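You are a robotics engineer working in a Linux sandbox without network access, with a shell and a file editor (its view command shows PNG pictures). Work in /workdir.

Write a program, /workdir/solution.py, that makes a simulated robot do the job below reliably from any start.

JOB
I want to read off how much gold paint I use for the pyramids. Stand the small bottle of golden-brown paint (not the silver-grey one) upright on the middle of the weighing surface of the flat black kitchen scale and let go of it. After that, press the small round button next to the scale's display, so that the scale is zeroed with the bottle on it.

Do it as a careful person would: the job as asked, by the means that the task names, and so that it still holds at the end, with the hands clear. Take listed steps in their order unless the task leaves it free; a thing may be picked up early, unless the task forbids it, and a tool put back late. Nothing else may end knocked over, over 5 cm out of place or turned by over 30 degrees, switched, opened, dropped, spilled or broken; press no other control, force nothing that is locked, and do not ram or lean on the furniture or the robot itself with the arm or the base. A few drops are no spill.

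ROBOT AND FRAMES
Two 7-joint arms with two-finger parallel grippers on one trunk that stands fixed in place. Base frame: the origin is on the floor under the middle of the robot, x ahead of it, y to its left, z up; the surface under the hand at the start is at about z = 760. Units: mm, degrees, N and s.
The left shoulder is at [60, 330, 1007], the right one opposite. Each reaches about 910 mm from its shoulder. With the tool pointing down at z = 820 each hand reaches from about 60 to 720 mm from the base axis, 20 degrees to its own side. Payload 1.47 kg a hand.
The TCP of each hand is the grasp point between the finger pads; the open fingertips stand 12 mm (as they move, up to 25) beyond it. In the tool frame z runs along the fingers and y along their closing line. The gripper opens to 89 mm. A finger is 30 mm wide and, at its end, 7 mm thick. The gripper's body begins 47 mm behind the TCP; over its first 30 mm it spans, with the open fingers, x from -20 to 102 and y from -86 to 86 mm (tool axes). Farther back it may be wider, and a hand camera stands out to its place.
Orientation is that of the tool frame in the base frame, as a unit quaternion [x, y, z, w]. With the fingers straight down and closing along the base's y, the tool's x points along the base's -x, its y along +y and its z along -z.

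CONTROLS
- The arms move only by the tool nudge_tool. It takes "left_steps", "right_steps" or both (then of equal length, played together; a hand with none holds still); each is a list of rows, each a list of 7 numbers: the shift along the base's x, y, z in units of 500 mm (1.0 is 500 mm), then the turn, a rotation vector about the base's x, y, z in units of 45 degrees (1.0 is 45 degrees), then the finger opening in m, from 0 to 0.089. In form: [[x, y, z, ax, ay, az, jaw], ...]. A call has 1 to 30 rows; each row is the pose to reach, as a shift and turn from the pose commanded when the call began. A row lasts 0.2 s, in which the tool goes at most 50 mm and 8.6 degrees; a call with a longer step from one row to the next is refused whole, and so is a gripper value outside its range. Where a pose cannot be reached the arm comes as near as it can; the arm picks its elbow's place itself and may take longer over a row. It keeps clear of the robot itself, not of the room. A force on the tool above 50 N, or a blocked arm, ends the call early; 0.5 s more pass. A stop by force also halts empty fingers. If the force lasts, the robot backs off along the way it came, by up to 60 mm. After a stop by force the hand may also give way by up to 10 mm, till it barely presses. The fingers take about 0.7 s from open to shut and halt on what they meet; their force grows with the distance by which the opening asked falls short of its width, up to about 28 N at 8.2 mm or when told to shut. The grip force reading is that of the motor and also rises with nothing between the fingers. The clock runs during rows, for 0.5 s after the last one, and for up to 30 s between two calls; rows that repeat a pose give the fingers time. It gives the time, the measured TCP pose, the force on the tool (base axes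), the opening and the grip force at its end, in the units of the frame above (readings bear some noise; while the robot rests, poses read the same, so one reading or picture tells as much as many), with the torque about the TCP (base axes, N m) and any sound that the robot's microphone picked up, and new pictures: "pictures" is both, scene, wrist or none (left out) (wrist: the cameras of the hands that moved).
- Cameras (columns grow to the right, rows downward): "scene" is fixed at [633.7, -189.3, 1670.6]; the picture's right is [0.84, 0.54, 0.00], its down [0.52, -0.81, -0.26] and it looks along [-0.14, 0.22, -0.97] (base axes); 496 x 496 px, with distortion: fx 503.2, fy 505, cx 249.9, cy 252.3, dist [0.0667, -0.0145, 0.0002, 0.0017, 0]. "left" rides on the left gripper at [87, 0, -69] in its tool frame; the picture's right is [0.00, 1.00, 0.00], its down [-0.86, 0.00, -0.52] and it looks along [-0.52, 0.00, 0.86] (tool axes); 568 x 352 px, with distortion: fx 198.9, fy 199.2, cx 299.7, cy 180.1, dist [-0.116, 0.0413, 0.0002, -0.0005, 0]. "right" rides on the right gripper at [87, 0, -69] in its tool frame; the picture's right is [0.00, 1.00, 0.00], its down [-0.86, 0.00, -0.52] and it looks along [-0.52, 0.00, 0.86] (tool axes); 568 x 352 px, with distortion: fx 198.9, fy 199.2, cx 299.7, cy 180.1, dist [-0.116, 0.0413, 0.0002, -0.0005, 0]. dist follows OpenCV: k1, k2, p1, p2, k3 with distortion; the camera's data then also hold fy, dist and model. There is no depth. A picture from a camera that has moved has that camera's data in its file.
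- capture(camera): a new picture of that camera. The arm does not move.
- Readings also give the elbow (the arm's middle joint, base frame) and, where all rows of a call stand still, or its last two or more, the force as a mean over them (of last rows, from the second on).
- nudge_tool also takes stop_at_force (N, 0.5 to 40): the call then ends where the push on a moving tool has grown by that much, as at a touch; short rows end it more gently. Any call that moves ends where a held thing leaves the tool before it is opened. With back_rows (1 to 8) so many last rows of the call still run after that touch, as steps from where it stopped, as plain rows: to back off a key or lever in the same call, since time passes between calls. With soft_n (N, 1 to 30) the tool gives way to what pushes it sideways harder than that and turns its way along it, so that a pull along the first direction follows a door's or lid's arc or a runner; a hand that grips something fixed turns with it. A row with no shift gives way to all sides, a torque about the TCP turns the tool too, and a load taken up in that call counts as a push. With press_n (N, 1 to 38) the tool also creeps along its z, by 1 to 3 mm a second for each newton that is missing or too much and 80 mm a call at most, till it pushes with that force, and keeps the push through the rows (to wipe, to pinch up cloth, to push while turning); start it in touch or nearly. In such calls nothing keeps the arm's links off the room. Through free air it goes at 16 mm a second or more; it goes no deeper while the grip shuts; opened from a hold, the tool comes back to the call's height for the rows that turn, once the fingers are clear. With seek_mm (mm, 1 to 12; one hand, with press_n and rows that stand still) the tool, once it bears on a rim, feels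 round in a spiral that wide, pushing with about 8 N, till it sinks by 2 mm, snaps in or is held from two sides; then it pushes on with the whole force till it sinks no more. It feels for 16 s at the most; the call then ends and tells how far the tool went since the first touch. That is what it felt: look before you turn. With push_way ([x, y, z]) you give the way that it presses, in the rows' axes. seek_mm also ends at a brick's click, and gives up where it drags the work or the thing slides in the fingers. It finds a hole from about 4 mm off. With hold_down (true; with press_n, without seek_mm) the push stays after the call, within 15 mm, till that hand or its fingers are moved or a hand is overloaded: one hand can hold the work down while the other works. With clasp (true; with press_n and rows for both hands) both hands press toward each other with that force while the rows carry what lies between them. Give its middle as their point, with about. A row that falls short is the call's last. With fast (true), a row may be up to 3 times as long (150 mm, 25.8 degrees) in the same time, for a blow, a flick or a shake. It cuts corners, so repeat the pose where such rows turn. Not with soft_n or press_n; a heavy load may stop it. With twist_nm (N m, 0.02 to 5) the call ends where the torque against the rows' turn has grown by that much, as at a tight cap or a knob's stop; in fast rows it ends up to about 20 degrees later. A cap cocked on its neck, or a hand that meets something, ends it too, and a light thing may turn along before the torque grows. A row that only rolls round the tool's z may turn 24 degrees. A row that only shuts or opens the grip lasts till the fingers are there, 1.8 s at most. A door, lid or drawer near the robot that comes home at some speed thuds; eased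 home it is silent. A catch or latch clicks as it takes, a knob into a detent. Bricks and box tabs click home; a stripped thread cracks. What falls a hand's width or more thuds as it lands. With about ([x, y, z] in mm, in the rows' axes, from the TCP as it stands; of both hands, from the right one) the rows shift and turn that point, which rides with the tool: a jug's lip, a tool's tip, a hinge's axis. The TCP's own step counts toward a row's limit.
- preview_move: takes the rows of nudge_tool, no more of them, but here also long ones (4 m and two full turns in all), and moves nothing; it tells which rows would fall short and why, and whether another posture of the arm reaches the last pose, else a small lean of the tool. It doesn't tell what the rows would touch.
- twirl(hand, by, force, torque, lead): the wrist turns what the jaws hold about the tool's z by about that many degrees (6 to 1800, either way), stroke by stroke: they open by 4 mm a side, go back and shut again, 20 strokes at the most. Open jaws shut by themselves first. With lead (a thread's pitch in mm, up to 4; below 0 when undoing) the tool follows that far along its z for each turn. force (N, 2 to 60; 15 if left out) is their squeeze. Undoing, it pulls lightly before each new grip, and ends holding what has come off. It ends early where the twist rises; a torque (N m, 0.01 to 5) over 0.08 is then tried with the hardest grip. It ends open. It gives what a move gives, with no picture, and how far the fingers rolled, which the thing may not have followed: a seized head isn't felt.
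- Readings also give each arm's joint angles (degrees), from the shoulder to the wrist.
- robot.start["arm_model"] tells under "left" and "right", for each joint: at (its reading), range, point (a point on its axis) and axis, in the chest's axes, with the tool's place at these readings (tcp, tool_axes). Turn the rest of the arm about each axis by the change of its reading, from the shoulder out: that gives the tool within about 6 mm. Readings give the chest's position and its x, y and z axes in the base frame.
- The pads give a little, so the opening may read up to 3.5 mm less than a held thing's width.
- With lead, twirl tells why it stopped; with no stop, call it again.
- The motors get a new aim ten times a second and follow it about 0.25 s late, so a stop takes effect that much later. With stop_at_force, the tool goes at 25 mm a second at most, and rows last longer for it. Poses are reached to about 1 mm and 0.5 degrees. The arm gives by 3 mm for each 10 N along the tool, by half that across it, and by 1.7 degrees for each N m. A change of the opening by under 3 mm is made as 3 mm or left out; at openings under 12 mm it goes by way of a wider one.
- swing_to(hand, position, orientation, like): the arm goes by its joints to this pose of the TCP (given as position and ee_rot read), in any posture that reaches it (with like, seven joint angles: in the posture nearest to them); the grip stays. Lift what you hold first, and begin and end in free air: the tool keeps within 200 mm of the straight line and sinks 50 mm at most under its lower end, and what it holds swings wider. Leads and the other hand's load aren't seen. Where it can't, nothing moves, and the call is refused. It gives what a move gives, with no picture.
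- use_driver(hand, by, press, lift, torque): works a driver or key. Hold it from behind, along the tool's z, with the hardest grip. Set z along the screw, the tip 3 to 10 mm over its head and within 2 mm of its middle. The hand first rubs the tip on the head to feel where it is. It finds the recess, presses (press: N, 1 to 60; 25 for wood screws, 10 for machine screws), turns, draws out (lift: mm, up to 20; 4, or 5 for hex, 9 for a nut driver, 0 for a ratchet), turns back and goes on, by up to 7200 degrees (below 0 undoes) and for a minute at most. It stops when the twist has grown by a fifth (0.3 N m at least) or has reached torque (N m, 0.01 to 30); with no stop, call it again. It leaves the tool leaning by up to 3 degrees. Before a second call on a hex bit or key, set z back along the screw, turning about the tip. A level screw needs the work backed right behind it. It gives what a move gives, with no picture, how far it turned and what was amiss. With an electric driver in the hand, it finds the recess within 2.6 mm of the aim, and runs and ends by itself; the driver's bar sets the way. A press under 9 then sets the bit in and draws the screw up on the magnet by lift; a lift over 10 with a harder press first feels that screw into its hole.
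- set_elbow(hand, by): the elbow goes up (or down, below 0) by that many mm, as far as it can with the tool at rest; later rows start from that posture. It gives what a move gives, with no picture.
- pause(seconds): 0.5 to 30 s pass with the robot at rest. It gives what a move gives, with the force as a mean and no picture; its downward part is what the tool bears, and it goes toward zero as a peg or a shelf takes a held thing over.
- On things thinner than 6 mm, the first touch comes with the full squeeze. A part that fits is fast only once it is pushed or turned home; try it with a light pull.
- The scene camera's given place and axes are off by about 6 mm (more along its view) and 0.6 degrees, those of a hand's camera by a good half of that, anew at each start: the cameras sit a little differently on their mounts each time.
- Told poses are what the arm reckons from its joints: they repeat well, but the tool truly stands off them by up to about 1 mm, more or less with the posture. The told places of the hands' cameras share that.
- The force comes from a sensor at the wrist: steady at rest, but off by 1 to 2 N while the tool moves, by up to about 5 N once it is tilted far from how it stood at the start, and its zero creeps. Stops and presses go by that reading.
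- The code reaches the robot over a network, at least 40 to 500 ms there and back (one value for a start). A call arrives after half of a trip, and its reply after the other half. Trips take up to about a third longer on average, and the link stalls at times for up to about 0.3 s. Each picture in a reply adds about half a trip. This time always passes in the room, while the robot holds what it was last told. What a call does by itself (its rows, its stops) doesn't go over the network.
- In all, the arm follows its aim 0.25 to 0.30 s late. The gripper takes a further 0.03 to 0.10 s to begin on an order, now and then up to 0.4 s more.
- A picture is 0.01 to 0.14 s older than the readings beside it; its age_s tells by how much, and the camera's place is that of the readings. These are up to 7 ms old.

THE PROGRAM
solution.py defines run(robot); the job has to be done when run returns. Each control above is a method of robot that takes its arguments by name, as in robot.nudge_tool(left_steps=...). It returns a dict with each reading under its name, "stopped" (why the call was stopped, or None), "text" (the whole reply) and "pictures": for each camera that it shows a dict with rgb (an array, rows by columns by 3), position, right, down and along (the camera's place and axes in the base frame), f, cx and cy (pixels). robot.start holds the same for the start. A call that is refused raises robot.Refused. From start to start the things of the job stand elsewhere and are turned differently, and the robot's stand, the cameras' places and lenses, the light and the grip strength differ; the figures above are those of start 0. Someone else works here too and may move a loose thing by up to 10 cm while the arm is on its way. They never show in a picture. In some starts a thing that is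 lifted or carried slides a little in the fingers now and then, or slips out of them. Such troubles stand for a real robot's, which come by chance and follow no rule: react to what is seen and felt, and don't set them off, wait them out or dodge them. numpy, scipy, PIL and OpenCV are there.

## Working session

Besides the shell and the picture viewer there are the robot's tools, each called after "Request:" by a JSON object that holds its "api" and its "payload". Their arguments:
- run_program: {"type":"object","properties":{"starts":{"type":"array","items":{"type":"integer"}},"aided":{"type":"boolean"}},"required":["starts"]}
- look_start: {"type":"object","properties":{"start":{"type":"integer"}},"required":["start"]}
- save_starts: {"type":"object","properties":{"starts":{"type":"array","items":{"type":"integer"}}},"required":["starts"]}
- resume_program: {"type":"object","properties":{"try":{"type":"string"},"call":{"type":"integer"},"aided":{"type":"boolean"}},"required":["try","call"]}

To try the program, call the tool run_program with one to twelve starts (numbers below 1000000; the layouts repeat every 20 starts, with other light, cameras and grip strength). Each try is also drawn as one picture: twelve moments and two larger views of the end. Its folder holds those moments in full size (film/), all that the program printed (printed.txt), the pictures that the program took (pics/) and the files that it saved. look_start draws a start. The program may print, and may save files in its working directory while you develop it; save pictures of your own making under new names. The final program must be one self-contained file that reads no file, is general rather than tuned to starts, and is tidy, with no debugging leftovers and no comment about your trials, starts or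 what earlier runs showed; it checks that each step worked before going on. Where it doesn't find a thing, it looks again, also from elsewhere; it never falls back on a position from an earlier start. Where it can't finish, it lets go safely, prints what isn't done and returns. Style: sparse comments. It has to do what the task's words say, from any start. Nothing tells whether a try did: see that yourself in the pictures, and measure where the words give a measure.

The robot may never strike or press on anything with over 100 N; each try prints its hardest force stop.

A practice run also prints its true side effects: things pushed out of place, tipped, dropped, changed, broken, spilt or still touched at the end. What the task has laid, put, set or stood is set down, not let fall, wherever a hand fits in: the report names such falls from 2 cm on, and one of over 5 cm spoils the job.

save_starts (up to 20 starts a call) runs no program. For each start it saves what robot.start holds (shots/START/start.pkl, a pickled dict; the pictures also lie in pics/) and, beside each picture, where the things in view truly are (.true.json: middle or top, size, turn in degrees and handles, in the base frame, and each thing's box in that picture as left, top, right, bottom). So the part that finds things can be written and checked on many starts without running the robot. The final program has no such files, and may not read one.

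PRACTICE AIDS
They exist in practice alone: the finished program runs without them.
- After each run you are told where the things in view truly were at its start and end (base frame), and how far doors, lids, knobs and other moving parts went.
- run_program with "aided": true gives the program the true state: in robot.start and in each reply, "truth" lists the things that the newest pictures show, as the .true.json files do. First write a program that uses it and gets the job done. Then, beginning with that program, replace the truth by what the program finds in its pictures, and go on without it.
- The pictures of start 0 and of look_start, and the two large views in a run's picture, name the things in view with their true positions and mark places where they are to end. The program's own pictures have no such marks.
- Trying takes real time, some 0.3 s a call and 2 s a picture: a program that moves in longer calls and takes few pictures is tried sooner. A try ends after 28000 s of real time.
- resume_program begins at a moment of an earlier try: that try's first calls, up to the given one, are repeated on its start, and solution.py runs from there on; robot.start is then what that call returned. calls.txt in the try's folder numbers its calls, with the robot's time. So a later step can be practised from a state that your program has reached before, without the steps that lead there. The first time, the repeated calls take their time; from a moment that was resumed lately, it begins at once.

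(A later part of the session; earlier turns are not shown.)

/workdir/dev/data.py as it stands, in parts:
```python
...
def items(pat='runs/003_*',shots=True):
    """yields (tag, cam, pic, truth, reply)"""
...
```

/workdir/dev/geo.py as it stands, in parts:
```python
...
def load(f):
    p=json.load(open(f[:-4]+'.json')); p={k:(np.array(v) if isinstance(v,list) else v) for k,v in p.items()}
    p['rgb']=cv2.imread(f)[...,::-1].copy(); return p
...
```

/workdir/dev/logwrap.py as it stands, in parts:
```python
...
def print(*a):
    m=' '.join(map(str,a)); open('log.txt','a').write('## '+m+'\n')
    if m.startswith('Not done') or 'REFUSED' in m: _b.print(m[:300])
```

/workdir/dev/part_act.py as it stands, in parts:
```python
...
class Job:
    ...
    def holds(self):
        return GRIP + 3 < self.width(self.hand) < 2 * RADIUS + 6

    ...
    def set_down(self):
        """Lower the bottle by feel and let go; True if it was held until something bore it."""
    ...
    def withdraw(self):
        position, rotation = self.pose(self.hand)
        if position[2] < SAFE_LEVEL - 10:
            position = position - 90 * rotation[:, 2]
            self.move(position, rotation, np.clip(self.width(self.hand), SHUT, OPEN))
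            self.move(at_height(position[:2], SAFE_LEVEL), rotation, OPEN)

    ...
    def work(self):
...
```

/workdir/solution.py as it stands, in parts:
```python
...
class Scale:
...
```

```bash
cd /workdir && ls -la . dev runs | head -120 && cat dev/part_see.py
```

```text
.:
total 60
drwxr-xr-x  7 agent agent  4096 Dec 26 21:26 .
drwxr-xr-x 22 root  root   4096 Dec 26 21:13 ..
drwxr-xr-x  2 agent agent  4096 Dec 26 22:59 dev
drwxr-xr-x  2 agent agent  4096 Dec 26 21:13 pics
drwxr-xr-x 36 agent agent  4096 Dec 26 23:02 runs
drwxr-xr-x 42 agent agent  4096 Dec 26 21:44 shots
-rw-r--r--  1 agent agent 29945 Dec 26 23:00 solution.py
drwxr-xr-x  3 agent agent  4096 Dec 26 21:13 start0

dev:
total 22788
drwxr-xr-x 2 agent agent    4096 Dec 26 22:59 .
drwxr-xr-x 7 agent agent    4096 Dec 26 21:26 ..
-rw-r--r-- 1 agent agent    2944 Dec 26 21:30 aided.py
-rw-r--r-- 1 agent agent    2011 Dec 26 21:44 col.py
-rw-r--r-- 1 agent agent 1720839 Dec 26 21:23 crop.png
-rw-r--r-- 1 agent agent     686 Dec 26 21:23 crop.py
-rw-r--r-- 1 agent agent     835 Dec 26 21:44 data.py
-rw-r--r-- 1 agent agent     936 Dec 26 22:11 disp.py
-rw-r--r-- 1 agent agent     524 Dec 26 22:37 edge.py
-rw-r--r-- 1 agent agent    1337 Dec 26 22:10 ev_b2.py
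-rw-r--r-- 1 agent agent    2201 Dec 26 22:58 ev_bottle.py
-rw-r--r-- 1 agent agent     937 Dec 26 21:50 ev_cal.py
-rw-r--r-- 1 agent agent     678 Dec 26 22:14 ev_disp.py
-rw-r--r-- 1 agent agent    1504 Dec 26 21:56 ev_scale.py
-rw-r--r-- 1 agent agent    1606 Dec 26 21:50 fing.py
-rw-r--r-- 1 agent agent     666 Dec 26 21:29 geo.py
-rw-r--r-- 1 agent agent    2228 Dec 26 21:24 kin.py
-rw-r--r-- 1 agent agent    1695 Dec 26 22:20 logwrap.py
-rw-r--r-- 1 agent agent 2769378 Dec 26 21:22 m_left0.png
-rw-r--r-- 1 agent agent 2393077 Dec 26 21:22 m_left1.png
-rw-r--r-- 1 agent agent 2469713 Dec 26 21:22 m_right0.png
-rw-r--r-- 1 agent agent 2353764 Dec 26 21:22 m_right1.png
-rw-r--r-- 1 agent agent 3280340 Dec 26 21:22 m_scene0.png
-rw-r--r-- 1 agent agent 3373538 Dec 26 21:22 m_scene1.png
-rw-r--r-- 1 agent agent     701 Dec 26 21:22 mont.py
-rw-r--r-- 1 agent agent     723 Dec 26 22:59 one.py
-rw-r--r-- 1 agent agent    1297 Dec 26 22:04 ov.py
-rw-r--r-- 1 agent agent    1279 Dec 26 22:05 ov2.py
-rw-r--r-- 1 agent agent   11917 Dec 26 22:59 part_act.py
-rw-r--r-- 1 agent agent   15809 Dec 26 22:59 part_see.py
-rw-r--r-- 1 agent agent     762 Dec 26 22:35 reach.py
-rw-r--r-- 1 agent agent     872 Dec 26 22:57 sh2.py
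-rw-r--r-- 1 agent agent  982733 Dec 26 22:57 sheet.png
-rw-r--r-- 1 agent agent     631 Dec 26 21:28 sheet.py
-rw-r--r-- 1 agent agent 3541407 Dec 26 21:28 sheet1.png
-rw-r--r-- 1 agent agent    1821 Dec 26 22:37 sumr.py
-rw-r--r-- 1 agent agent     717 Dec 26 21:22 tr.py
-rw-r--r-- 1 agent agent  292362 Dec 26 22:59 z.png
-rw-r--r-- 1 agent agent    1263 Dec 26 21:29 z.py

runs:
total 144
drwxr-xr-x 36 agent agent 4096 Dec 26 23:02 .
drwxr-xr-x  7 agent agent 4096 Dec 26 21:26 ..
drwxr-xr-x  4 agent agent 4096 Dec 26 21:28 002_start0
drwxr-xr-x  4 agent agent 4096 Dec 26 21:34 003_start1
drwxr-xr-x  4 agent agent 4096 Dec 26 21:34 003_start12
drwxr-xr-x  4 agent agent 4096 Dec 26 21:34 003_start16
drwxr-xr-x  4 agent agent 4096 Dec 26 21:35 003_start17
drwxr-xr-x  4 agent agent 4096 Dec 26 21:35 003_start18
drwxr-xr-x  4 agent agent 4096 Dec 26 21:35 003_start19
drwxr-xr-x  4 agent agent 4096 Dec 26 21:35 003_start2
drwxr-xr-x  4 agent agent 4096 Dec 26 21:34 003_start4
drwxr-xr-x  4 agent agent 4096 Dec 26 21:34 003_start7
drwxr-xr-x  4 agent agent 4096 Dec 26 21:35 003_start9
drwxr-xr-x  4 agent agent 4096 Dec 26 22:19 005_start17
drwxr-xr-x  4 agent agent 4096 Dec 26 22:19 005_start19
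drwxr-xr-x  4 agent agent 4096 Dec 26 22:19 005_start3
drwxr-xr-x  4 agent agent 4096 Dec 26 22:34 006_start40
drwxr-xr-x  4 agent agent 4096 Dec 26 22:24 006_start41
drwxr-xr-x  4 agent agent 4096 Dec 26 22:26 006_start42
drwxr-xr-x  4 agent agent 4096 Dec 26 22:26 006_start43
drwxr-xr-x  4 agent agent 4096 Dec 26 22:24 006_start44
drwxr-xr-x  4 agent agent 4096 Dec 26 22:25 006_start45
drwxr-xr-x  4 agent agent 4096 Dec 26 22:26 006_start46
drwxr-xr-x  4 agent agent 4096 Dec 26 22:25 006_start47
drwxr-xr-x  4 agent agent 4096 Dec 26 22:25 006_start48
drwxr-xr-x  4 agent agent 4096 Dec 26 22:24 006_start49
drwxr-xr-x  4 agent agent 4096 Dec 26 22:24 006_start50
drwxr-xr-x  4 agent agent 4096 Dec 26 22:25 006_start51
drwxr-xr-x  4 agent agent 4096 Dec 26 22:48 007_start1
drwxr-xr-x  4 agent agent 4096 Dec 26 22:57 007_start18
drwxr-xr-x  4 agent agent 4096 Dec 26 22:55 007_start2
drwxr-xr-x  4 agent agent 4096 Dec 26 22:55 007_start6
drwxr-xr-x  4 agent agent 4096 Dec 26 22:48 007_start9
drwxr-xr-x  4 agent agent 4096 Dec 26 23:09 008_start18
drwxr-xr-x  4 agent agent 4096 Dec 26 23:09 008_start2
drwxr-xr-x  4 agent agent 4096 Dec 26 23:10 008_start6
"""Stand the gold paint bottle on the middle of the kitchen scale, then zero the scale."""
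from collections import namedtuple
from itertools import product

import cv2
import numpy as np
from scipy.ndimage import map_coordinates
from scipy.spatial.transform import Rotation

UP = np.array([0.0, 0.0, 1.0])
TABLE = 760.0
SHOULDERS = {"left": np.array([60.0, 330.0]), "right": np.array([60.0, -330.0])}

# The scale in its own frame: x from the display toward the far end, y to the left.
SCALE_HALF = np.array([110.0, 85.0])
SCALE_CORNER = 20.0
SCALE_TOP = TABLE + 18.0
PAN = (18.0, 0.0)
BUTTON = (-86.0, -55.0)
BUTTON_TOP = SCALE_TOP + 3.0
DISPLAY = (-86.0, 0.0)
DISPLAY_HALF = np.array([13.0, 31.0])

# The bottle's outline as (radius, height); blur makes its dark cap look a little small.
PROFILE = np.array([(0, 0), (30, 0), (32, 3), (32, 52), (30, 61), (25.5, 69), (17, 78),
                    (17, 84), (17, 98), (0, 98)], float)
RADIUS = 32.0
LABEL_TOP = 42.0
CAP_BOTTOM = 84.0
MIDDLE = 45.0

# The corners of an open finger that its hand's camera sees, in tool axes from the pad's middle.
FINGER_OUTLINE = np.array([(15, 8, -20), (15, 7.5, 12), (15, 0.5, 12), (-15, 0.5, 12), (-15, 0.5, -20)])

Bottle = namedtuple("Bottle", "middle axes lying")


def unit(v):
    return v / np.linalg.norm(v, axis=-1, keepdims=True)


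def ramp(x, zero, one):
    return np.clip((x - zero) / (one - zero), 0.0, 1.0)


def grid(*axes):
    return np.array(list(product(*axes)), float)


def at_height(xy, z):
    xy = np.asarray(xy, float)
    return np.concatenate([xy, np.broadcast_to(z, xy.shape[:-1])[..., None]], axis=-1)


def gap(a, b):
    return np.linalg.norm(a[..., :2] - b[..., :2], axis=-1)


class View:
    """A picture with its camera and soft maps of the colours that matter."""

    def __init__(self, picture, offset):
        self.camera = picture
        self.axes = np.array([picture[k] for k in ("right", "down", "along")], float)
        self.eye = picture["position"] + offset @ self.axes
        rgb = cv2.GaussianBlur(np.asarray(picture["rgb"], np.float32), (0, 0), 0.6)
        hue, sat, val = cv2.split(cv2.cvtColor(rgb, cv2.COLOR_RGB2HSV))
        vivid = (sat > 0.55) & (val > 80)
        hue = (hue + 180) % 360 - 180
        hue -= np.median(hue[vivid]) if vivid.any() else 0.0
        self.grey = rgb.mean(axis=2)
        self.red = rgb[..., 0]
        self.redness = rgb[..., 0] - rgb[..., 1]
        self.table = ramp(np.abs(hue), 9, 4) * ramp(sat * val, 25, 45)
        self.amber = ramp(hue, 4, 9) * ramp(hue, 36, 30) * ramp(sat, 0.32, 0.47) * ramp(val, 20, 32)
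        self.black = ramp(val, 115, 80) * ramp(sat * val, 45, 28) * (1 - self.amber)
        self.pale = ramp(val, 70, 100) * ramp(self.redness, 25, 10)

    def project(self, points):
        c = self.camera
        x, y, z = np.moveaxis((points - self.eye) @ self.axes.T, -1, 0)
        z = np.maximum(z, 1e-3)
        x, y = x / z, y / z
        k1, k2, p1, p2, k3 = c["dist"]
        r2 = x * x + y * y
        gain = 1 + r2 * (k1 + r2 * (k2 + r2 * k3))
        col = c["cx"] + c["f"] * (x * gain + 2 * p1 * x * y + p2 * (r2 + 2 * x * x))
        row = c["cy"] + c["fy"] * (y * gain + 2 * p2 * x * y + p1 * (r2 + 2 * y * y))
        return np.clip([row, col], -1e4, 1e4)

    def sample(self, image, points, outside=0.0):
        return map_coordinates(image, self.project(points), order=1, cval=outside)

    def from_above(self, image, z, cell):
        """The image laid flat on the level z, with the base xy of each cell."""
        xy = np.stack(np.meshgrid(np.arange(220, 1200, cell), np.arange(-750, 850, cell),
                                  indexing="ij"), axis=-1).astype(float)
        return self.sample(image, at_height(xy, z)), xy

    def edges(self, image, points, normals, span):
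        """How far along its normal the image rises most near each point, and if it clearly does."""
        pixel = np.linalg.norm(points - self.eye, axis=1).mean() / self.camera["f"]
        half = int(np.ceil(max(1.0, 1.7 * pixel) / 0.25))
        count = int(span / 0.25) + half
        offsets = 0.25 * np.arange(-count, count + 1)
        lines = self.sample(image, points[:, None] + offsets[:, None] * normals[:, None], np.nan)
        inside, outside = lines[:, :-2 * half], lines[:, 2 * half:]
        rise = np.nan_to_num(outside - inside) * (inside < 0.7 * outside)
        return offsets[half:-half][rise.argmax(axis=1)], rise.max(axis=1) > 25


def solve_shift(jacobian, found, clear, slack):
    """Robust least squares: the change that explains the offsets, and the rows that agree."""
    change = np.zeros(jacobian.shape[1])
    for soft in slack * np.array([4, 3, 2, 1.5, 1, 1, 1, 1]):
        weight = clear / (1 + ((found - jacobian @ change) / soft) ** 2) ** 2
        normal = jacobian.T @ (jacobian * weight[:, None]) + 0.05 * np.eye(len(change))
        change = np.linalg.solve(normal, jacobian.T @ (weight * found))
    return change, jacobian[clear & (np.abs(found - jacobian @ change) < slack)]


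def camera_offset(picture, position, rotation, width):
    """A hand camera's true place against its told one, from its open fingers; None if unclear."""
    view = View(picture, np.zeros(3))
    points, normals = [], []
    for side in (1, -1):
        corners = position + (FINGER_OUTLINE + (0, width / 2, 0)) * (1, side, 1) @ rotation.T
        for a, b in zip(corners, corners[1:]):
            for t in np.linspace(0.25, 0.75, 8):
                points.append(a + t * (b - a))
                normals.append(side * unit(np.cross(a - view.eye, b - a)))
    points, normals = np.array(points), np.array(normals)
    shift = np.zeros(3)
    for span, slack in ((8, 2.5), (4, 1.0), (2, 0.7)):
        found, clear = view.edges(view.red, points + shift, normals, span)
        change, good = solve_shift(normals, found, clear, slack)
        shift += change
    camera_offset.dbg = len(good), np.linalg.eigvalsh(good.T @ good)[0], found - normals @ change, clear
    return view.axes @ -shift if len(good) >= 0.62 * len(points) else None


class Scale:
    def __init__(self, centre, yaw):
        self.centre = np.asarray(centre, float)
        self.yaw = yaw
        c, s = np.cos(np.radians(yaw)), np.sin(np.radians(yaw))
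        self.axes = np.array([[c, s], [-s, c]])

    def point(self, local, z=SCALE_TOP):
        return at_height(self.centre + np.asarray(local) @ self.axes, z)

    def local(self, points):
        return (points[..., :2] - self.centre) @ self.axes.T

    def beyond(self, points):
        """How far the points lie outside the scale's outline; negative within it."""
        d = np.abs(self.local(points)) - (SCALE_HALF - SCALE_CORNER)
        return (np.linalg.norm(np.maximum(d, 0), axis=-1) + np.minimum(d.max(axis=-1), 0)
                - SCALE_CORNER)

    def ground(self, points):
        return np.where(self.beyond(points) < 0, SCALE_TOP, TABLE)

    def shift_from(self, other):
        marks = [PAN, BUTTON]
        return np.linalg.norm(self.point(marks) - other.point(marks), axis=1).max()


def scale_outline():
    inner = SCALE_HALF - SCALE_CORNER
    points, normals = [], []
    for side in (1, -1):
        for t in np.linspace(-1, 1, 24):
            points += [(side * SCALE_HALF[0], t * inner[1]), (t * inner[0], side * SCALE_HALF[1])]
            normals += [(side, 0), (0, side)]
    return np.array(points), np.array(normals, float)


def fit_scale_edges(view, scale):
    """Refine a rough pose on the edges against the table; None if too few of them show."""
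    points, normals = scale_outline()
    jacobian = np.c_[normals, (points[:, 0] * normals[:, 1] - points[:, 1] * normals[:, 0]) / 100]
    for span, slack in ((14, 5.0), (7, 3.0), (5, 2.5)):
        rim = scale.point(points, SCALE_TOP - 4)
        found, clear = view.edges(view.redness, rim, at_height(normals @ scale.axes, 0.0), span)
        change, good = solve_shift(jacobian, found, clear, slack)
        scale = Scale(scale.point(change[:2])[:2], scale.yaw + np.degrees(change[2] / 100))
    fit_scale_edges.dbg = len(good), np.linalg.eigvalsh(good.T @ good)[0], found - jacobian @ change, clear, (normals * (scale.local(view.eye) - points)).sum(axis=1) > 0
    return scale if len(good) >= 24 and np.linalg.eigvalsh(good.T @ good)[0] > 1.5 else None


def find_scale(view, last=None):
    """The scale in this view, or None. Given its last pose, its display may be hidden."""
    cell = 5.0
    body, xy = view.from_above(view.black - view.table, SCALE_TOP, cell)
    table, _ = view.from_above(view.table, SCALE_TOP, cell)
    pale, _ = view.from_above(view.pale, SCALE_TOP, cell)
    span = np.arange(-33, 34) * cell
    patch = np.stack(np.meshgrid(span, span, indexing="ij"), axis=-1)
    allowed = True if last is None else np.linalg.norm(xy - last.centre, axis=-1) < 160
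    best = (-np.inf, None, None)
    for yaw in np.arange(-180, 180, 5) if last is None else last.yaw + np.arange(-60, 61, 5):
        model = Scale((0, 0), yaw)
        beyond = model.beyond(patch)
        display = (np.abs(model.local(patch) - DISPLAY) < DISPLAY_HALF).all(axis=-1)
        parts = [cv2.filter2D(image, -1, (mask / mask.sum()).astype(np.float32),
                              borderType=cv2.BORDER_CONSTANT)
                 for image, mask in ((body, (beyond < 0) & ~display),
                                     (table, (beyond > 2) & (beyond < 24)), (pale, display))]
        score = np.where(allowed, parts[0] + parts[1] + 0.3 * parts[2], -np.inf)
        i = np.unravel_index(score.argmax(), score.shape)
        if score[i] > best[0]:
            best = (score[i], Scale(xy[i], yaw), [part[i] for part in parts])
    _, scale, (dark, framed, lit) = best
    find_scale.dbg = np.round([dark, framed, lit], 2)
    if dark < 0.35 or framed < 0.3 or (last is None and lit < 0.4):
        return None
    return fit_scale_edges(view, scale)


def reads_zero(view, scale):
    """Whether the display shows 0 g; None if it is hidden, blurred or washed out."""
    across = np.arange(-28, 28.1, 0.5)
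    cells = grid(np.arange(-4, 8), across).reshape(-1, len(across), 2)
    grey = view.sample(view.grey, scale.point(cells + DISPLAY))
    blank = cv2.morphologyEx(grey, cv2.MORPH_CLOSE, np.ones((1, 21)))
    ink = (1 - grey / (blank + 1e-6)).mean(axis=0)
    digit, letter = ink[(across > 3) & (across < 17)], ink[(across < -3) & (across > -17)]
    stroke = min(digit.max(), letter.max())
    hollow = (np.minimum(digit[:-12], digit[12:]) - digit[6:-6]).max()
    ends = ink[np.abs(np.abs(across) - 22) < 3].max()
    reads_zero.dbg = np.round([blank.min(), stroke, ends / stroke, hollow / stroke], 2)
    if blank.min() < 60 or stroke < 0.12:
        return None
    return bool(ends < 0.5 * stroke and hollow > 0.3 * stroke)


def bottle_surface(spacing):
    """Points spread evenly over the bottle, from its middle, with their normals and areas."""
    rows = []
    for (r0, h0), (r1, h1) in zip(PROFILE, PROFILE[1:]):
        length = np.hypot(r1 - r0, h1 - h0)
        rings = int(np.ceil(length / spacing))
        out, up = (h1 - h0) / length, (r0 - r1) / length
        for t in (np.arange(rings) + 0.5) / rings:
            r, h = r0 + t * (r1 - r0), h0 + t * (h1 - h0)
            count = int(np.ceil(2 * np.pi * r / spacing))
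            for a in (np.arange(count) + len(rows) * 0.382 % 1) * 2 * np.pi / count:
                c, s = np.cos(a), np.sin(a)
                rows.append((r * c, r * s, h - MIDDLE, out * c, out * s, up,
                             2 * np.pi * r / count * length / rings))
    rows = np.array(rows)
    return rows[:, :3], rows[:, 3:6], rows[:, 6]


ROUGH_SURFACE = bottle_surface(13.0)
FINE_SURFACE = bottle_surface(4.5)


def rest_bottle(scale, poses, lying):
    """Middles and axes of bottles at rest, for poses (x, y, heading if it lies)."""
    xy = poses[:, :2]
    if lying:
        way = np.c_[np.cos(np.radians(poses[:, 2])), np.sin(np.radians(poses[:, 2]))]
        lean = np.full(len(xy), np.pi / 2)
    else:
        # With its foot partly on the scale, it leans away from the edge.
        out = scale.beyond(xy)
        way = unit(np.c_[scale.beyond(xy + (1, 0)) - out, scale.beyond(xy + (0, 1)) - out] + 1e-9)
        lean = np.where((out > 0) & (out < RADIUS - 4), (SCALE_TOP - TABLE) / (RADIUS + np.abs(out)), 0)
    axes = Rotation.from_rotvec(np.cross(UP, at_height(way, 0.0)) * lean[:, None]).as_matrix()
    middles = at_height(xy, scale.ground(xy) + RADIUS * np.sin(lean))
    return middles if lying else middles + MIDDLE * axes[:, :, 2], axes


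def match_bottle(view, middles, axes, surface):
    """Score bottle poses, with the shares of shoulder, cap and the whole that look right."""
    local, normals, areas = surface
    sight = (view.eye - middles)[:, None] @ axes - local
    distance = np.linalg.norm(sight, axis=-1)
    weight = areas * np.maximum((sight * normals).sum(axis=-1), 0) / distance ** 3
    height = local[:, 2] + MIDDLE
    cap = height > CAP_BOTTOM
    # The cap hides part of the shoulder; from below, the body hides the cap.
    for radius, level, hidden in ((17, 98, ~cap), (17, 88, ~cap), (RADIUS, 52, cap)):
        along = (level - height) / (sight[..., 2] + 1e-6)
        miss = np.linalg.norm(local[:, :2] + along[..., None] * sight[..., :2], axis=-1)
        weight *= np.where(hidden & (along > 0), ramp(miss, radius - 1.5, radius + 1.5), 1)

    pixels = view.project(middles[:, None] + local @ axes.transpose(0, 2, 1))
    amber, black, table = (map_coordinates(image, pixels, order=1)
                           for image in (view.amber, view.black, view.table))
    agree = np.where(cap, 1.5 * black - 0.5 - 0.5 * amber, 1.5 * amber - 0.5) - 0.5 * table

    def share(values, part):
        return (weight * values * part).sum(axis=1) / ((weight * part).sum(axis=1) + 1e-12)

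    shoulder = ~cap & (height > LABEL_TOP)
    return (weight * agree).sum(axis=1), np.c_[share(amber, shoulder), share(black, cap), share(agree, True)]


def fit_bottle(view, scale, seed, lying):
    """The best pose round the seed, with its score and shares."""
    steps = np.arange(-32, 33, 8)
    poses = (*seed, 0) + grid(steps, steps, range(0, 360, 12) if lying else [0])
    pose = poses[match_bottle(view, *rest_bottle(scale, poses, lying), ROUGH_SURFACE)[0].argmax()]
    moves = grid((-1, 0, 1), (-1, 0, 1), (-2, 0, 2) if lying else [0])
    for size in (5, 4, 3, 2, 1.5, 1, 0.5):
        poses = pose + size * moves
        middles, axes = rest_bottle(scale, poses, lying)
        scores, shares = match_bottle(view, middles, axes, FINE_SURFACE)
        i = scores.argmax()
        pose = poses[i]
    return Bottle(middles[i], axes[i], lying), scores[i], shares[i]


def find_bottle(view, scale, last=None):
    """The golden-brown bottle in this view; None if it doesn't show."""
    amber, xy = view.from_above(view.amber * ramp(view.grey, 170, 130), TABLE + 50, 4.0)
    amber = cv2.GaussianBlur(amber, (0, 0), 4.5)
    peaks = (amber == cv2.dilate(amber, np.ones((15, 15)))) & (amber > 0.25)
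    peaks &= np.minimum(*(gap(xy, shoulder) for shoulder in SHOULDERS.values())) < 1000
    if last:
        peaks &= gap(xy, last.middle) < 170
    found = []
    find_bottle.dbg = []
    for seed in xy[peaks][np.argsort(-amber[peaks])][:4]:
        # From afar, only a steep view tells a lying bottle from a standing one.
        telling = last or gap(view.eye, seed) < view.eye[2] - TABLE
        fits = [fit_bottle(view, scale, seed, lying) for lying in ((False, True) if telling else (False,))]
        find_bottle.dbg.append((fits[0], fits[-1]))
        bottle, _, shares = max(fits, key=lambda fit: fit[1])
        if (shares > (0.7, 0.55, 0.64)).all():
            found.append((shares[2], bottle))
    return max(found, key=lambda fit: fit[0])[1] if found else None
```

```bash
cd /workdir && cat dev/part_act.py && cat dev/edge.py dev/logwrap.py
```

```text
OPEN, GRIP, SHUT = 89.0, 50.0, 0.0
SHUT_TIP = 24.0
GRIP_HEIGHT = 52.0
PITCH = 30.0
WRIST_LENGTH = 247.0
CARRY_LEVEL = TABLE + GRIP_HEIGHT + 38.0
SAFE_LEVEL = TABLE + 240.0
CENTRED = 8.0
ROUNDS = 14
LOOKOUTS = ((550, 100), (750, 100), (750, 300), (550, 400), (450, 200))
SIDE = {"left": 1, "right": -1}
OTHER = {"left": "right", "right": "left"}
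CAMERA_INWARD = np.diag([-1.0, -1.0, 1.0])


class Stuck(Exception):
    pass


def tool(yaw, pitch):
    """Tool axes for fingers that point along yaw and down by pitch, with the camera on top."""
    return Rotation.from_euler("ZYZ", [yaw, pitch + 90, 180], degrees=True).as_matrix()


def bearing(hand, point):
    dx, dy = point[:2] - SHOULDERS[hand]
    return np.degrees(np.arctan2(dy, dx))


def grip_on(hand, bottle):
    """The hand's pose for gripping the bottle's body, and whether it can be stood up from that."""
    axis = bottle.axes[:, 2]
    position = bottle.middle + (GRIP_HEIGHT - MIDDLE) * axis
    if not bottle.lying:
        return position, bottle.axes @ tool(bearing(hand, position), PITCH), True
    heading = np.degrees(np.arctan2(axis[1], axis[0]))
    rotation = tool(heading, 90 + PITCH)
    rightable = gap(position - WRIST_LENGTH * rotation[:, 2], SHOULDERS[hand]) < 690
    if not rightable:
        rotation = tool(heading, 90 - PITCH)
    return position - 7 * rotation[:, 2], rotation, rightable


class Job:
    def __init__(self, robot):
        self.robot = robot
        self.readings = robot.start
        self.offsets = {"scene": np.zeros(3), "left": None, "right": None}
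        self.hand = "left"
        self.scale = self.bottle = None
        self.stood = self.zeroed = False

    def pose(self, hand):
        return (np.array(self.readings[hand + "_position"]),
                Rotation.from_quat(self.readings[hand + "_ee_rot"]).as_matrix())

    def width(self, hand):
        return self.readings[hand + "_width"]

    def holds(self):
        return GRIP + 3 < self.width(self.hand) < 2 * RADIUS + 6

    def way_to(self, hand, position, rotation):
        here, axes = self.pose(hand)
        return position - here, Rotation.from_matrix(rotation @ axes.T).as_rotvec(degrees=True)

    def is_at(self, hand, position, rotation):
        return all(np.linalg.norm(v) < 5 for v in self.way_to(hand, position, rotation))

    def move(self, position, rotation, opening, step=30.0, **options):
        """Take the working hand straight to a pose; True if it got there."""
        shift, turn = self.way_to(self.hand, position, rotation)
        count = np.ceil(max(np.linalg.norm(shift) / step, np.linalg.norm(turn) / 8))
        shares = np.linspace(0, 1, int(np.clip(count, 1, 30)) + 1)[1:]
        rows = [np.r_[t * shift / 500, t * turn / 45, opening / 1000].tolist() for t in shares]
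        self.readings = self.robot.nudge_tool(**{self.hand + "_steps": rows}, **options)
        return self.is_at(self.hand, position, rotation)

    def swing(self, hand, position, rotation, **options):
        if not self.is_at(hand, position, rotation):
            try:
                self.readings = self.robot.swing_to(
                    hand=hand, position=position.tolist(),
                    orientation=Rotation.from_matrix(rotation).as_quat().tolist(), **options)
            except self.robot.Refused:
                return False
        return self.is_at(hand, position, rotation)

    def swing_over(self, hand, point):
        """Look down at a point from before it, in a posture from which the hand can reach out."""
        yaw = bearing(hand, point)
        rotation = tool(yaw, 45)
        position = at_height(point[:2] - 90 * unit(rotation[:2, 2]), SAFE_LEVEL)
        return self.swing(hand, position, rotation, like=[-yaw * SIDE[hand], 10, 0, 130, 0, 0, 0])

    def take_places(self, target=None):
        """The hand nearer to the target goes over the scale; the other watches from its side."""
        other = OTHER[self.hand]
        if target is not None and gap(target, SHOULDERS[other]) < gap(target, SHOULDERS[self.hand]) - 30:
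            self.hand = other
        watcher, pan = OTHER[self.hand], self.scale.point(PAN, SAFE_LEVEL)
        rotation = tool(-60 * SIDE[watcher], 75) @ CAMERA_INWARD
        for aside in (260, 260, 330, 400):
            watching = self.swing(watcher, pan + (-90, aside * SIDE[watcher], 0), rotation)
            if self.swing_over(self.hand, pan) and watching:
                return
        raise Stuck("the arms can't get to their places by the scale")

    def look(self, camera):
        picture = self.robot.capture(camera=camera)["pictures"][camera]
        if self.offsets[camera] is None and self.width(camera) > OPEN - 2:
            self.offsets[camera] = camera_offset(picture, *self.pose(camera), self.width(camera))
        return View(picture, np.zeros(3) if self.offsets[camera] is None else self.offsets[camera])

    def views(self, *cameras):
        """Pictures from these cameras as they stand, then from other places over the table."""
        for camera in cameras:
            yield self.look(camera)
        hands = [OTHER[self.hand]]
        if not self.holds():
            self.withdraw()
            hands.insert(0, self.hand)
        for hand, (x, y) in product(hands, LOOKOUTS):
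            if self.swing_over(hand, np.array([x, y * SIDE[hand]])):
                yield self.look(hand)
                yield self.look("scene")

    def find_things(self, *cameras):
        first = None
        for view in self.views(*cameras):
            scale = find_scale(view, self.scale) or first
            first = first or scale
            bottle = scale and find_bottle(view, scale)
            if bottle:
                # A later camera is off by as much for the bottle as for the scale.
                error = at_height(scale.centre - first.centre, 0.0)
                self.scale, self.bottle = first, bottle._replace(middle=bottle.middle - error)
                return
        raise Stuck("I can't find the " + ("gold bottle" if first else "scale"))

    def scale_moved(self, *cameras):
        for view in self.views(*cameras):
            scale = find_scale(view, self.scale)
            if scale:
                moved = scale.shift_from(self.scale) > 12
                if moved:
                    self.scale = scale
                return moved
        raise Stuck("I can't find the scale")

    def pick(self):
        """Close in on the bottle, looking on the way, then grip and lift it."""
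        for distance, slack in ((130, 45), (65, 20)):
            position, rotation, _ = grip_on(self.hand, self.bottle)
            if not self.move(position - distance * rotation[:, 2], rotation, OPEN):
                return False
            seen = find_bottle(self.look(self.hand), self.scale, self.bottle)
            print("close", seen and (seen.middle.round(), seen.axes[:, 2].round(2)))
            if not seen or seen.lying != self.bottle.lying or gap(seen.middle, self.bottle.middle) > slack:
                return False
            self.bottle = seen
        position, rotation, _ = grip_on(self.hand, self.bottle)
        if not self.move(position, rotation, OPEN, stop_at_force=8):
            return False
        self.move(position, rotation, GRIP)
        return self.width(self.hand) > 2 * RADIUS - 5 and self.carry(position, rotation, step=13)

    def carry(self, place, rotation, step=20.0):
        return self.move(at_height(place[:2], CARRY_LEVEL), rotation, GRIP, step) and self.holds()

    def bring_to_pan(self):
        """Carry the bottle over the middle of the pan, following the scale if that is moved."""
        if not grip_on(self.hand, self.bottle)[2]:
            # A fallen bottle that is too far off to be righted is first laid nearer.
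            place = self.scale.point((-60, 190 * SIDE[self.hand]))
            self.carry(place, tool(bearing(self.hand, place), 90 - PITCH))
            return False
        for _ in range(4):
            pan = self.scale.point(PAN)
            if not self.carry(pan, tool(bearing(self.hand, pan), PITCH)):
                return False
            if not self.scale_moved(OTHER[self.hand], self.hand, "scene"):
                return True
        return False

    def set_down(self):
        """Lower the bottle by feel and let go; True if it was held until something bore it."""
        position, rotation = self.pose(self.hand)
        standing = self.scale.ground(position) + GRIP_HEIGHT
        for _ in range(4):
            if not self.holds():
                return False
            self.move(at_height(position[:2], standing - 20), rotation, GRIP, step=2, stop_at_force=3)
            above, position = position, self.pose(self.hand)[0]
            if abs(position[2] - standing) < 3 or position[2] > above[2] - 1.5:
                break
        held = self.holds()
        self.move(position, rotation, OPEN)
        return held

    def withdraw(self):
        position, rotation = self.pose(self.hand)
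        if position[2] < SAFE_LEVEL - 10:
            position = position - 90 * rotation[:, 2]
            self.move(position, rotation, np.clip(self.width(self.hand), SHUT, OPEN))
            self.move(at_height(position[:2], SAFE_LEVEL), rotation, OPEN)

    def press_button(self):
        """Press the button with shut fingers; False if the hand didn't get to it."""
        button = self.scale.point(BUTTON, BUTTON_TOP)
        rotation = tool(self.scale.yaw - 10 * SIDE[self.hand], 90) @ CAMERA_INWARD
        if not self.swing(self.hand, at_height(button[:2], SAFE_LEVEL), rotation):
            raise Stuck("the button is out of reach")
        for height in (130, 45):
            self.move(button + height * UP, rotation, SHUT)
            if (self.scale_moved(self.hand, OTHER[self.hand])
                    or not self.is_at(self.hand, button + height * UP, rotation)):
                return False
        self.move(button + (SHUT_TIP - 10) * UP, rotation, SHUT, step=2, stop_at_force=8)
        self.move(button + 110 * UP, rotation, SHUT)
        return True

    def display_is_zero(self):
        # The display takes a moment to follow the button.
        self.readings = self.robot.pause(seconds=2.5)
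        for view in self.views(self.hand):
            scale = find_scale(view, self.scale)
            zero = scale and reads_zero(view, scale)
            print("display", zero, scale and reads_zero.dbg)
            if zero is not None:
                return zero
        raise Stuck("I pressed the button but can't read the display")

    def work(self):
        self.find_things("scene", "left", "right")
        self.hand = min(SHOULDERS, key=lambda hand: gap(self.bottle.middle, SHOULDERS[hand]))
        self.take_places(self.bottle.middle)
        for _ in range(ROUNDS):
            self.find_things(self.hand, "scene", OTHER[self.hand])
            off = gap(self.bottle.middle, self.scale.point(PAN))
            print("round", self.hand, self.bottle.middle.round(), self.bottle.axes[:, 2].round(2), self.scale.centre.round(), round(self.scale.yaw, 1), round(off, 1))
            if not self.stood or self.bottle.lying or off > CENTRED:
                self.stood = self.zeroed = False
                self.take_places(self.bottle.middle)
                over_pan = self.pick() and self.bring_to_pan()
                self.stood = self.set_down() and over_pan
            elif not self.zeroed:
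                self.take_places(self.scale.point(BUTTON))
                self.zeroed = self.press_button() and self.display_is_zero()
            else:
                return
            self.withdraw()
            self.take_places()
        raise Stuck("too many attempts failed")


def run(robot):
    job = Job(robot)
    try:
        job.work()
    except (Stuck, robot.Refused) as reason:
        if job.holds():
            job.set_down()
        job.withdraw()
        print("Not done:", reason)


# ---- practice only: let the bottle go at the scale's edge once ----
_bring=Job.bring_to_pan
def _b2(self):
    if getattr(self,'dropped',False): return _bring(self)
    self.dropped=True
    k=int(abs(self.robot.start['left_position'][0]*10))%4
    b=(4,11,18,25)[k]
    p,R=self.pose(self.hand); pan=self.scale.point(PAN); x=self.scale.centre[0]+110+b
    q=pan+(p-pan)*(x-pan[0])/(p[0]-pan[0])
    print('EDGE',b)
    if self.carry(q,R): self.move(self.pose(self.hand)[0],R,OPEN)
    return False
Job.bring_to_pan=_b2


# ---- development harness ----
import pickle as _pk
class _Log:
    def __init__(s, robot):
        s._r=robot; s.start=robot.start; s.Refused=robot.Refused; s.n=0; s.rec=[]; s.T={}
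        s._note('start',{},robot.start)
    def _note(s,name,kw,r):
        for t in r.get('truth') or []: s.T[t['name']]=t
        seen={t['name']:t for t in r.get('truth') or []}
        s.rec.append(dict(n=s.n,name=name,kw=kw,reply={k:v for k,v in r.items() if k!='truth'},truth=seen))
        h='left' if ('left_steps' in kw or kw.get('hand')=='left' or kw.get('camera')=='left') else 'right'
        msg=f"[{s.n}] {name} {h if name!='capture' else kw['camera']}"
        if h+'_position' in r: msg+=f" t={r['time']} p={r[h+'_position']} F={r[h+'_wrist_force']} w={r[h+'_width']} g={r[h+'_grip_force']}"
        if 'heard' in r: msg+=f" HEARD {r['heard']}"
        if r.get('stopped'): msg+=' STOP '+r['stopped'][:130]
        b=seen.get('gold paint bottle'); k=seen.get('kitchen scale')
        if b: msg+=f" | B {b['centre']} tilt {b['tilt']}"
        if k: msg+=f" | S {k['centre'][:2]} {k['yaw']}"
        open('log.txt','a').write(msg+'\n')
    def __getattr__(s,name):
        f=getattr(s._r,name)
        def g(**kw):
            s.n+=1
            try: r=f(**kw)
            except s.Refused as e:
                print(f'[{s.n}] {name} REFUSED',e); raise
            s._note(name,kw,r); return r
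        return g
_run=run
def run(robot):
    L=_Log(robot)
    try: _run(L)
    finally: _pk.dump(L.rec,open('rec.pkl','wb'))
import builtins as _b
def print(*a):
    m=' '.join(map(str,a)); open('log.txt','a').write('## '+m+'\n')
    if m.startswith('Not done') or 'REFUSED' in m: _b.print(m[:300])
```

```bash
cd /workdir && python3 - <<'E'
import re
see=open('dev/part_see.py').read(); act=open('dev/part_act.py').read()
see=''.join(l for l in see.splitlines(True) if '.dbg' not in l)
act=''.join(l for l in act.splitlines(True) if not re.match(r'\s+print\("(close|display|round)"',l))
s=see+act
old=s[s.index('def run(robot):'):]
new='''    def let_go(self):
        with suppress(self.robot.Refused):
            if self.holds():
                self.set_down()
            self.withdraw()


def run(robot):
    job = Job(robot)
    try:
        job.work()
    except (Stuck, robot.Refused) as reason:
        job.let_go()
        steps = (("standing the bottle on the scale's middle", job.stood), ("zeroing the scale", job.zeroed))
        undone = " and ".join(step for step, done in steps if not done) or "the last check"
        print(f"Not done: {undone} ({reason})")
'''
s=s.replace('\n\n'+old,'\n'+new)
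s=s.replace('from collections import namedtuple\n','from collections import namedtuple\nfrom contextlib import suppress\n')
open('dev/final.py','w').write(s)
E
tail -50 dev/final.py; awk 'length>110{print FILENAME": "FNR": "length}' dev/final.py; python3 -m pyflakes dev/final.py 2>&1 | head; for c in $(grep -oE '^[A-Z_]+' dev/final.py | sort -u); do n=$(grep -cw $c dev/final.py); [ $n -lt 2 ] && echo unused $c; done
python3 - <<'E'
import json,glob
zs=set()
for f in glob.glob('/workdir/shots/*/pics/*scene.true.json'):
    d=json.load(open(f)); 
    d=d if isinstance(d,list) else d.get('things',d)
    for t in d:
        if t['name'] in('kitchen scale','gold paint bottle'): zs.add((t['name'],tuple(t['size']),t['centre'][2]))
print(zs)
E
cat dev/sumr.py
```

```text
        self.move(button + 110 * UP, rotation, SHUT)
        return True

    def display_is_zero(self):
        # The display takes a moment to follow the button.
        self.readings = self.robot.pause(seconds=2.5)
        for view in self.views(self.hand):
            scale = find_scale(view, self.scale)
            zero = scale and reads_zero(view, scale)
            if zero is not None:
                return zero
        raise Stuck("I pressed the button but can't read the display")

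    def work(self):
        self.find_things("scene", "left", "right")
        self.hand = min(SHOULDERS, key=lambda hand: gap(self.bottle.middle, SHOULDERS[hand]))
        self.take_places(self.bottle.middle)
        for _ in range(ROUNDS):
            self.find_things(self.hand, "scene", OTHER[self.hand])
            off = gap(self.bottle.middle, self.scale.point(PAN))
            if not self.stood or self.bottle.lying or off > CENTRED:
                self.stood = self.zeroed = False
                self.take_places(self.bottle.middle)
                over_pan = self.pick() and self.bring_to_pan()
                self.stood = self.set_down() and over_pan
            elif not self.zeroed:
                self.take_places(self.scale.point(BUTTON))
                self.zeroed = self.press_button() and self.display_is_zero()
            else:
                return
            self.withdraw()
            self.take_places()
        raise Stuck("too many attempts failed")

    def let_go(self):
        with suppress(self.robot.Refused):
            if self.holds():
                self.set_down()
            self.withdraw()


def run(robot):
    job = Job(robot)
    try:
        job.work()
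    except (Stuck, robot.Refused) as reason:
        job.let_go()
        steps = (("standing the bottle on the scale's middle", job.stood), ("zeroing the scale", job.zeroed))
        undone = " and ".join(step for step, done in steps if not done) or "the last check"
        print(f"Not done: {undone} ({reason})")
python3.13: No module named pyflakes
unused B
{('gold paint bottle', (64.0, 64.0, 94.0), 807.0), ('kitchen scale', (170.0, 220.0, 18.0), 769.0)}
import sys,glob,pickle,numpy as np,os
for d in sorted(glob.glob(sys.argv[1]),key=lambda s:(s.split('_')[0],int(s.split('start')[1]))):
    if not os.path.exists(d+'/rec.pkl'): print(d,'no rec'); continue
    R=pickle.load(open(d+'/rec.pkl','rb')); ev=[]; last={}; st=None; held=False
    for r in R:
        q=r['reply']
        if 'left_position' in q: st=q
        H=[h for h in ('left','right') if 53<st[h+'_width']<70]
        if q.get('stopped') and 'force on the tool changed' not in q['stopped']: ev.append(f"[{r['n']}]STOP {q['stopped'][:75]}")
        if q.get('heard') and q['heard']!='click': ev.append(f"[{r['n']}]heard {q['heard']}")
        for n,t in r['truth'].items():
            if 'centre' not in t or 'cap' in n or 'button' in n or 'blank' in n: continue
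            c=np.array(t['centre'])
            if n=='gold paint bottle':
                if t['tilt']>2: ev.append(f"[{r['n']}]tilt {t['tilt']}")
                if H:
                    o=c-st[H[0]+'_position']
                    if np.abs(o-[0,0,-5]).max()>3.5: ev.append(f"[{r['n']}]inhand {o.round()}")
                    held=True
                elif held: held=False
                elif n in last and np.linalg.norm(c-last[n])>5: ev.append(f"[{r['n']}]bottle {last[n]}->{c}")
            elif n in last and np.linalg.norm(c-last[n])>4: ev.append(f"[{r['n']}]{n} {last[n]}->{c} {t.get('yaw')}")
            last[n]=c
        T={**(T if r['n'] else {}),**r['truth']}
    log=open(d+'/log.txt').read()
    off=np.linalg.norm((last['gold paint bottle'][:2]-T['kitchen scale pan']['top'][:2])) if last else -1
    print(d.split('/')[1],f"n={len(R)} rounds={log.count('## round')} off={off:.0f} clicks={log.count('HEARD click')} zero={log.count('display True')}/{log.count('## display')}",'FAIL' if 'Not done' in log else '',*ev,sep=' ')
```

```bash
cd /workdir && python3 - <<'E'
import pickle
modes={5:'nobottle',8:'noscale',10:'scalemove',11:'nodisp',13:'stuck',14:'bottlemove',15:'pressmove'}
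tab={}
for s,m in modes.items():
    st=pickle.load(open(f'shots/{s}/start.pkl','rb'))
    tab[tuple(round(float(v)) for v in st['left_position'])]=m
print(tab)
open('dev/hooks.py','w').write('''

# ---- practice only: fake perception faults ----
_MODES=%r
_S={'mode':None,'n':0,'job':None}
_init=Job.__init__
def _i2(self,robot):
    _init(self,robot)
    p=np.array(robot.start['left_position'])
    _S.update(mode=next((m for k,m in _MODES.items() if np.abs(p-k).max()<1.5),None),n=0,job=self)
    print('MODE',_S['mode'])
Job.__init__=_i2
def _once(mode,count=1):
    if _S['mode']==mode and _S['n']<count:
        _S['n']+=1; return True
_fb,_fs,_rz=find_bottle,find_scale,reads_zero
def find_bottle(v,s,last=None):
    r=None if _once('nobottle',9) else _fb(v,s,last)
    print('bottle',r and (r.middle.round(),r.lying)); return r
def find_scale(v,last=None):
    r=None if _once('noscale',16) or (_S['mode']=='stuck' and _S['job'].holds()) else _fs(v,last)
    print('scale',r and (r.centre.round(),round(r.yaw,1))); return r
def reads_zero(v,s):
    r=None if _once('nodisp',4) else _rz(v,s)
    print('display',r); return r
_bp,_pk0,_pb=Job.bring_to_pan,Job.pick,Job.press_button
def _bp2(self):
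    if _once('scalemove'): self.scale=Scale(self.scale.centre+(50,-70),self.scale.yaw+15)
    return _bp(self)
def _pk2(self):
    print('round')
    if _once('bottlemove'): self.bottle=self.bottle._replace(middle=self.bottle.middle+(30,-90,0))
    return _pk0(self)
def _pb2(self):
    if _once('pressmove'): self.scale=Scale(self.scale.centre+(-40,70),self.scale.yaw-15)
    return _pb(self)
Job.bring_to_pan,Job.pick,Job.press_button=_bp2,_pk2,_pb2
''' % tab)
E
cat dev/final.py dev/hooks.py dev/logwrap.py > solution.py && python3 -c "import ast;ast.parse(open('solution.py').read())"
```

```text
{(422, 189, 1039): 'nobottle', (434, 161, 1048): 'noscale', (564, 306, 1018): 'scalemove', (400, 233, 1066): 'nodisp', (446, 287, 1044): 'stuck', (440, 436, 985): 'bottlemove', (476, 242, 1002): 'pressmove'}
```

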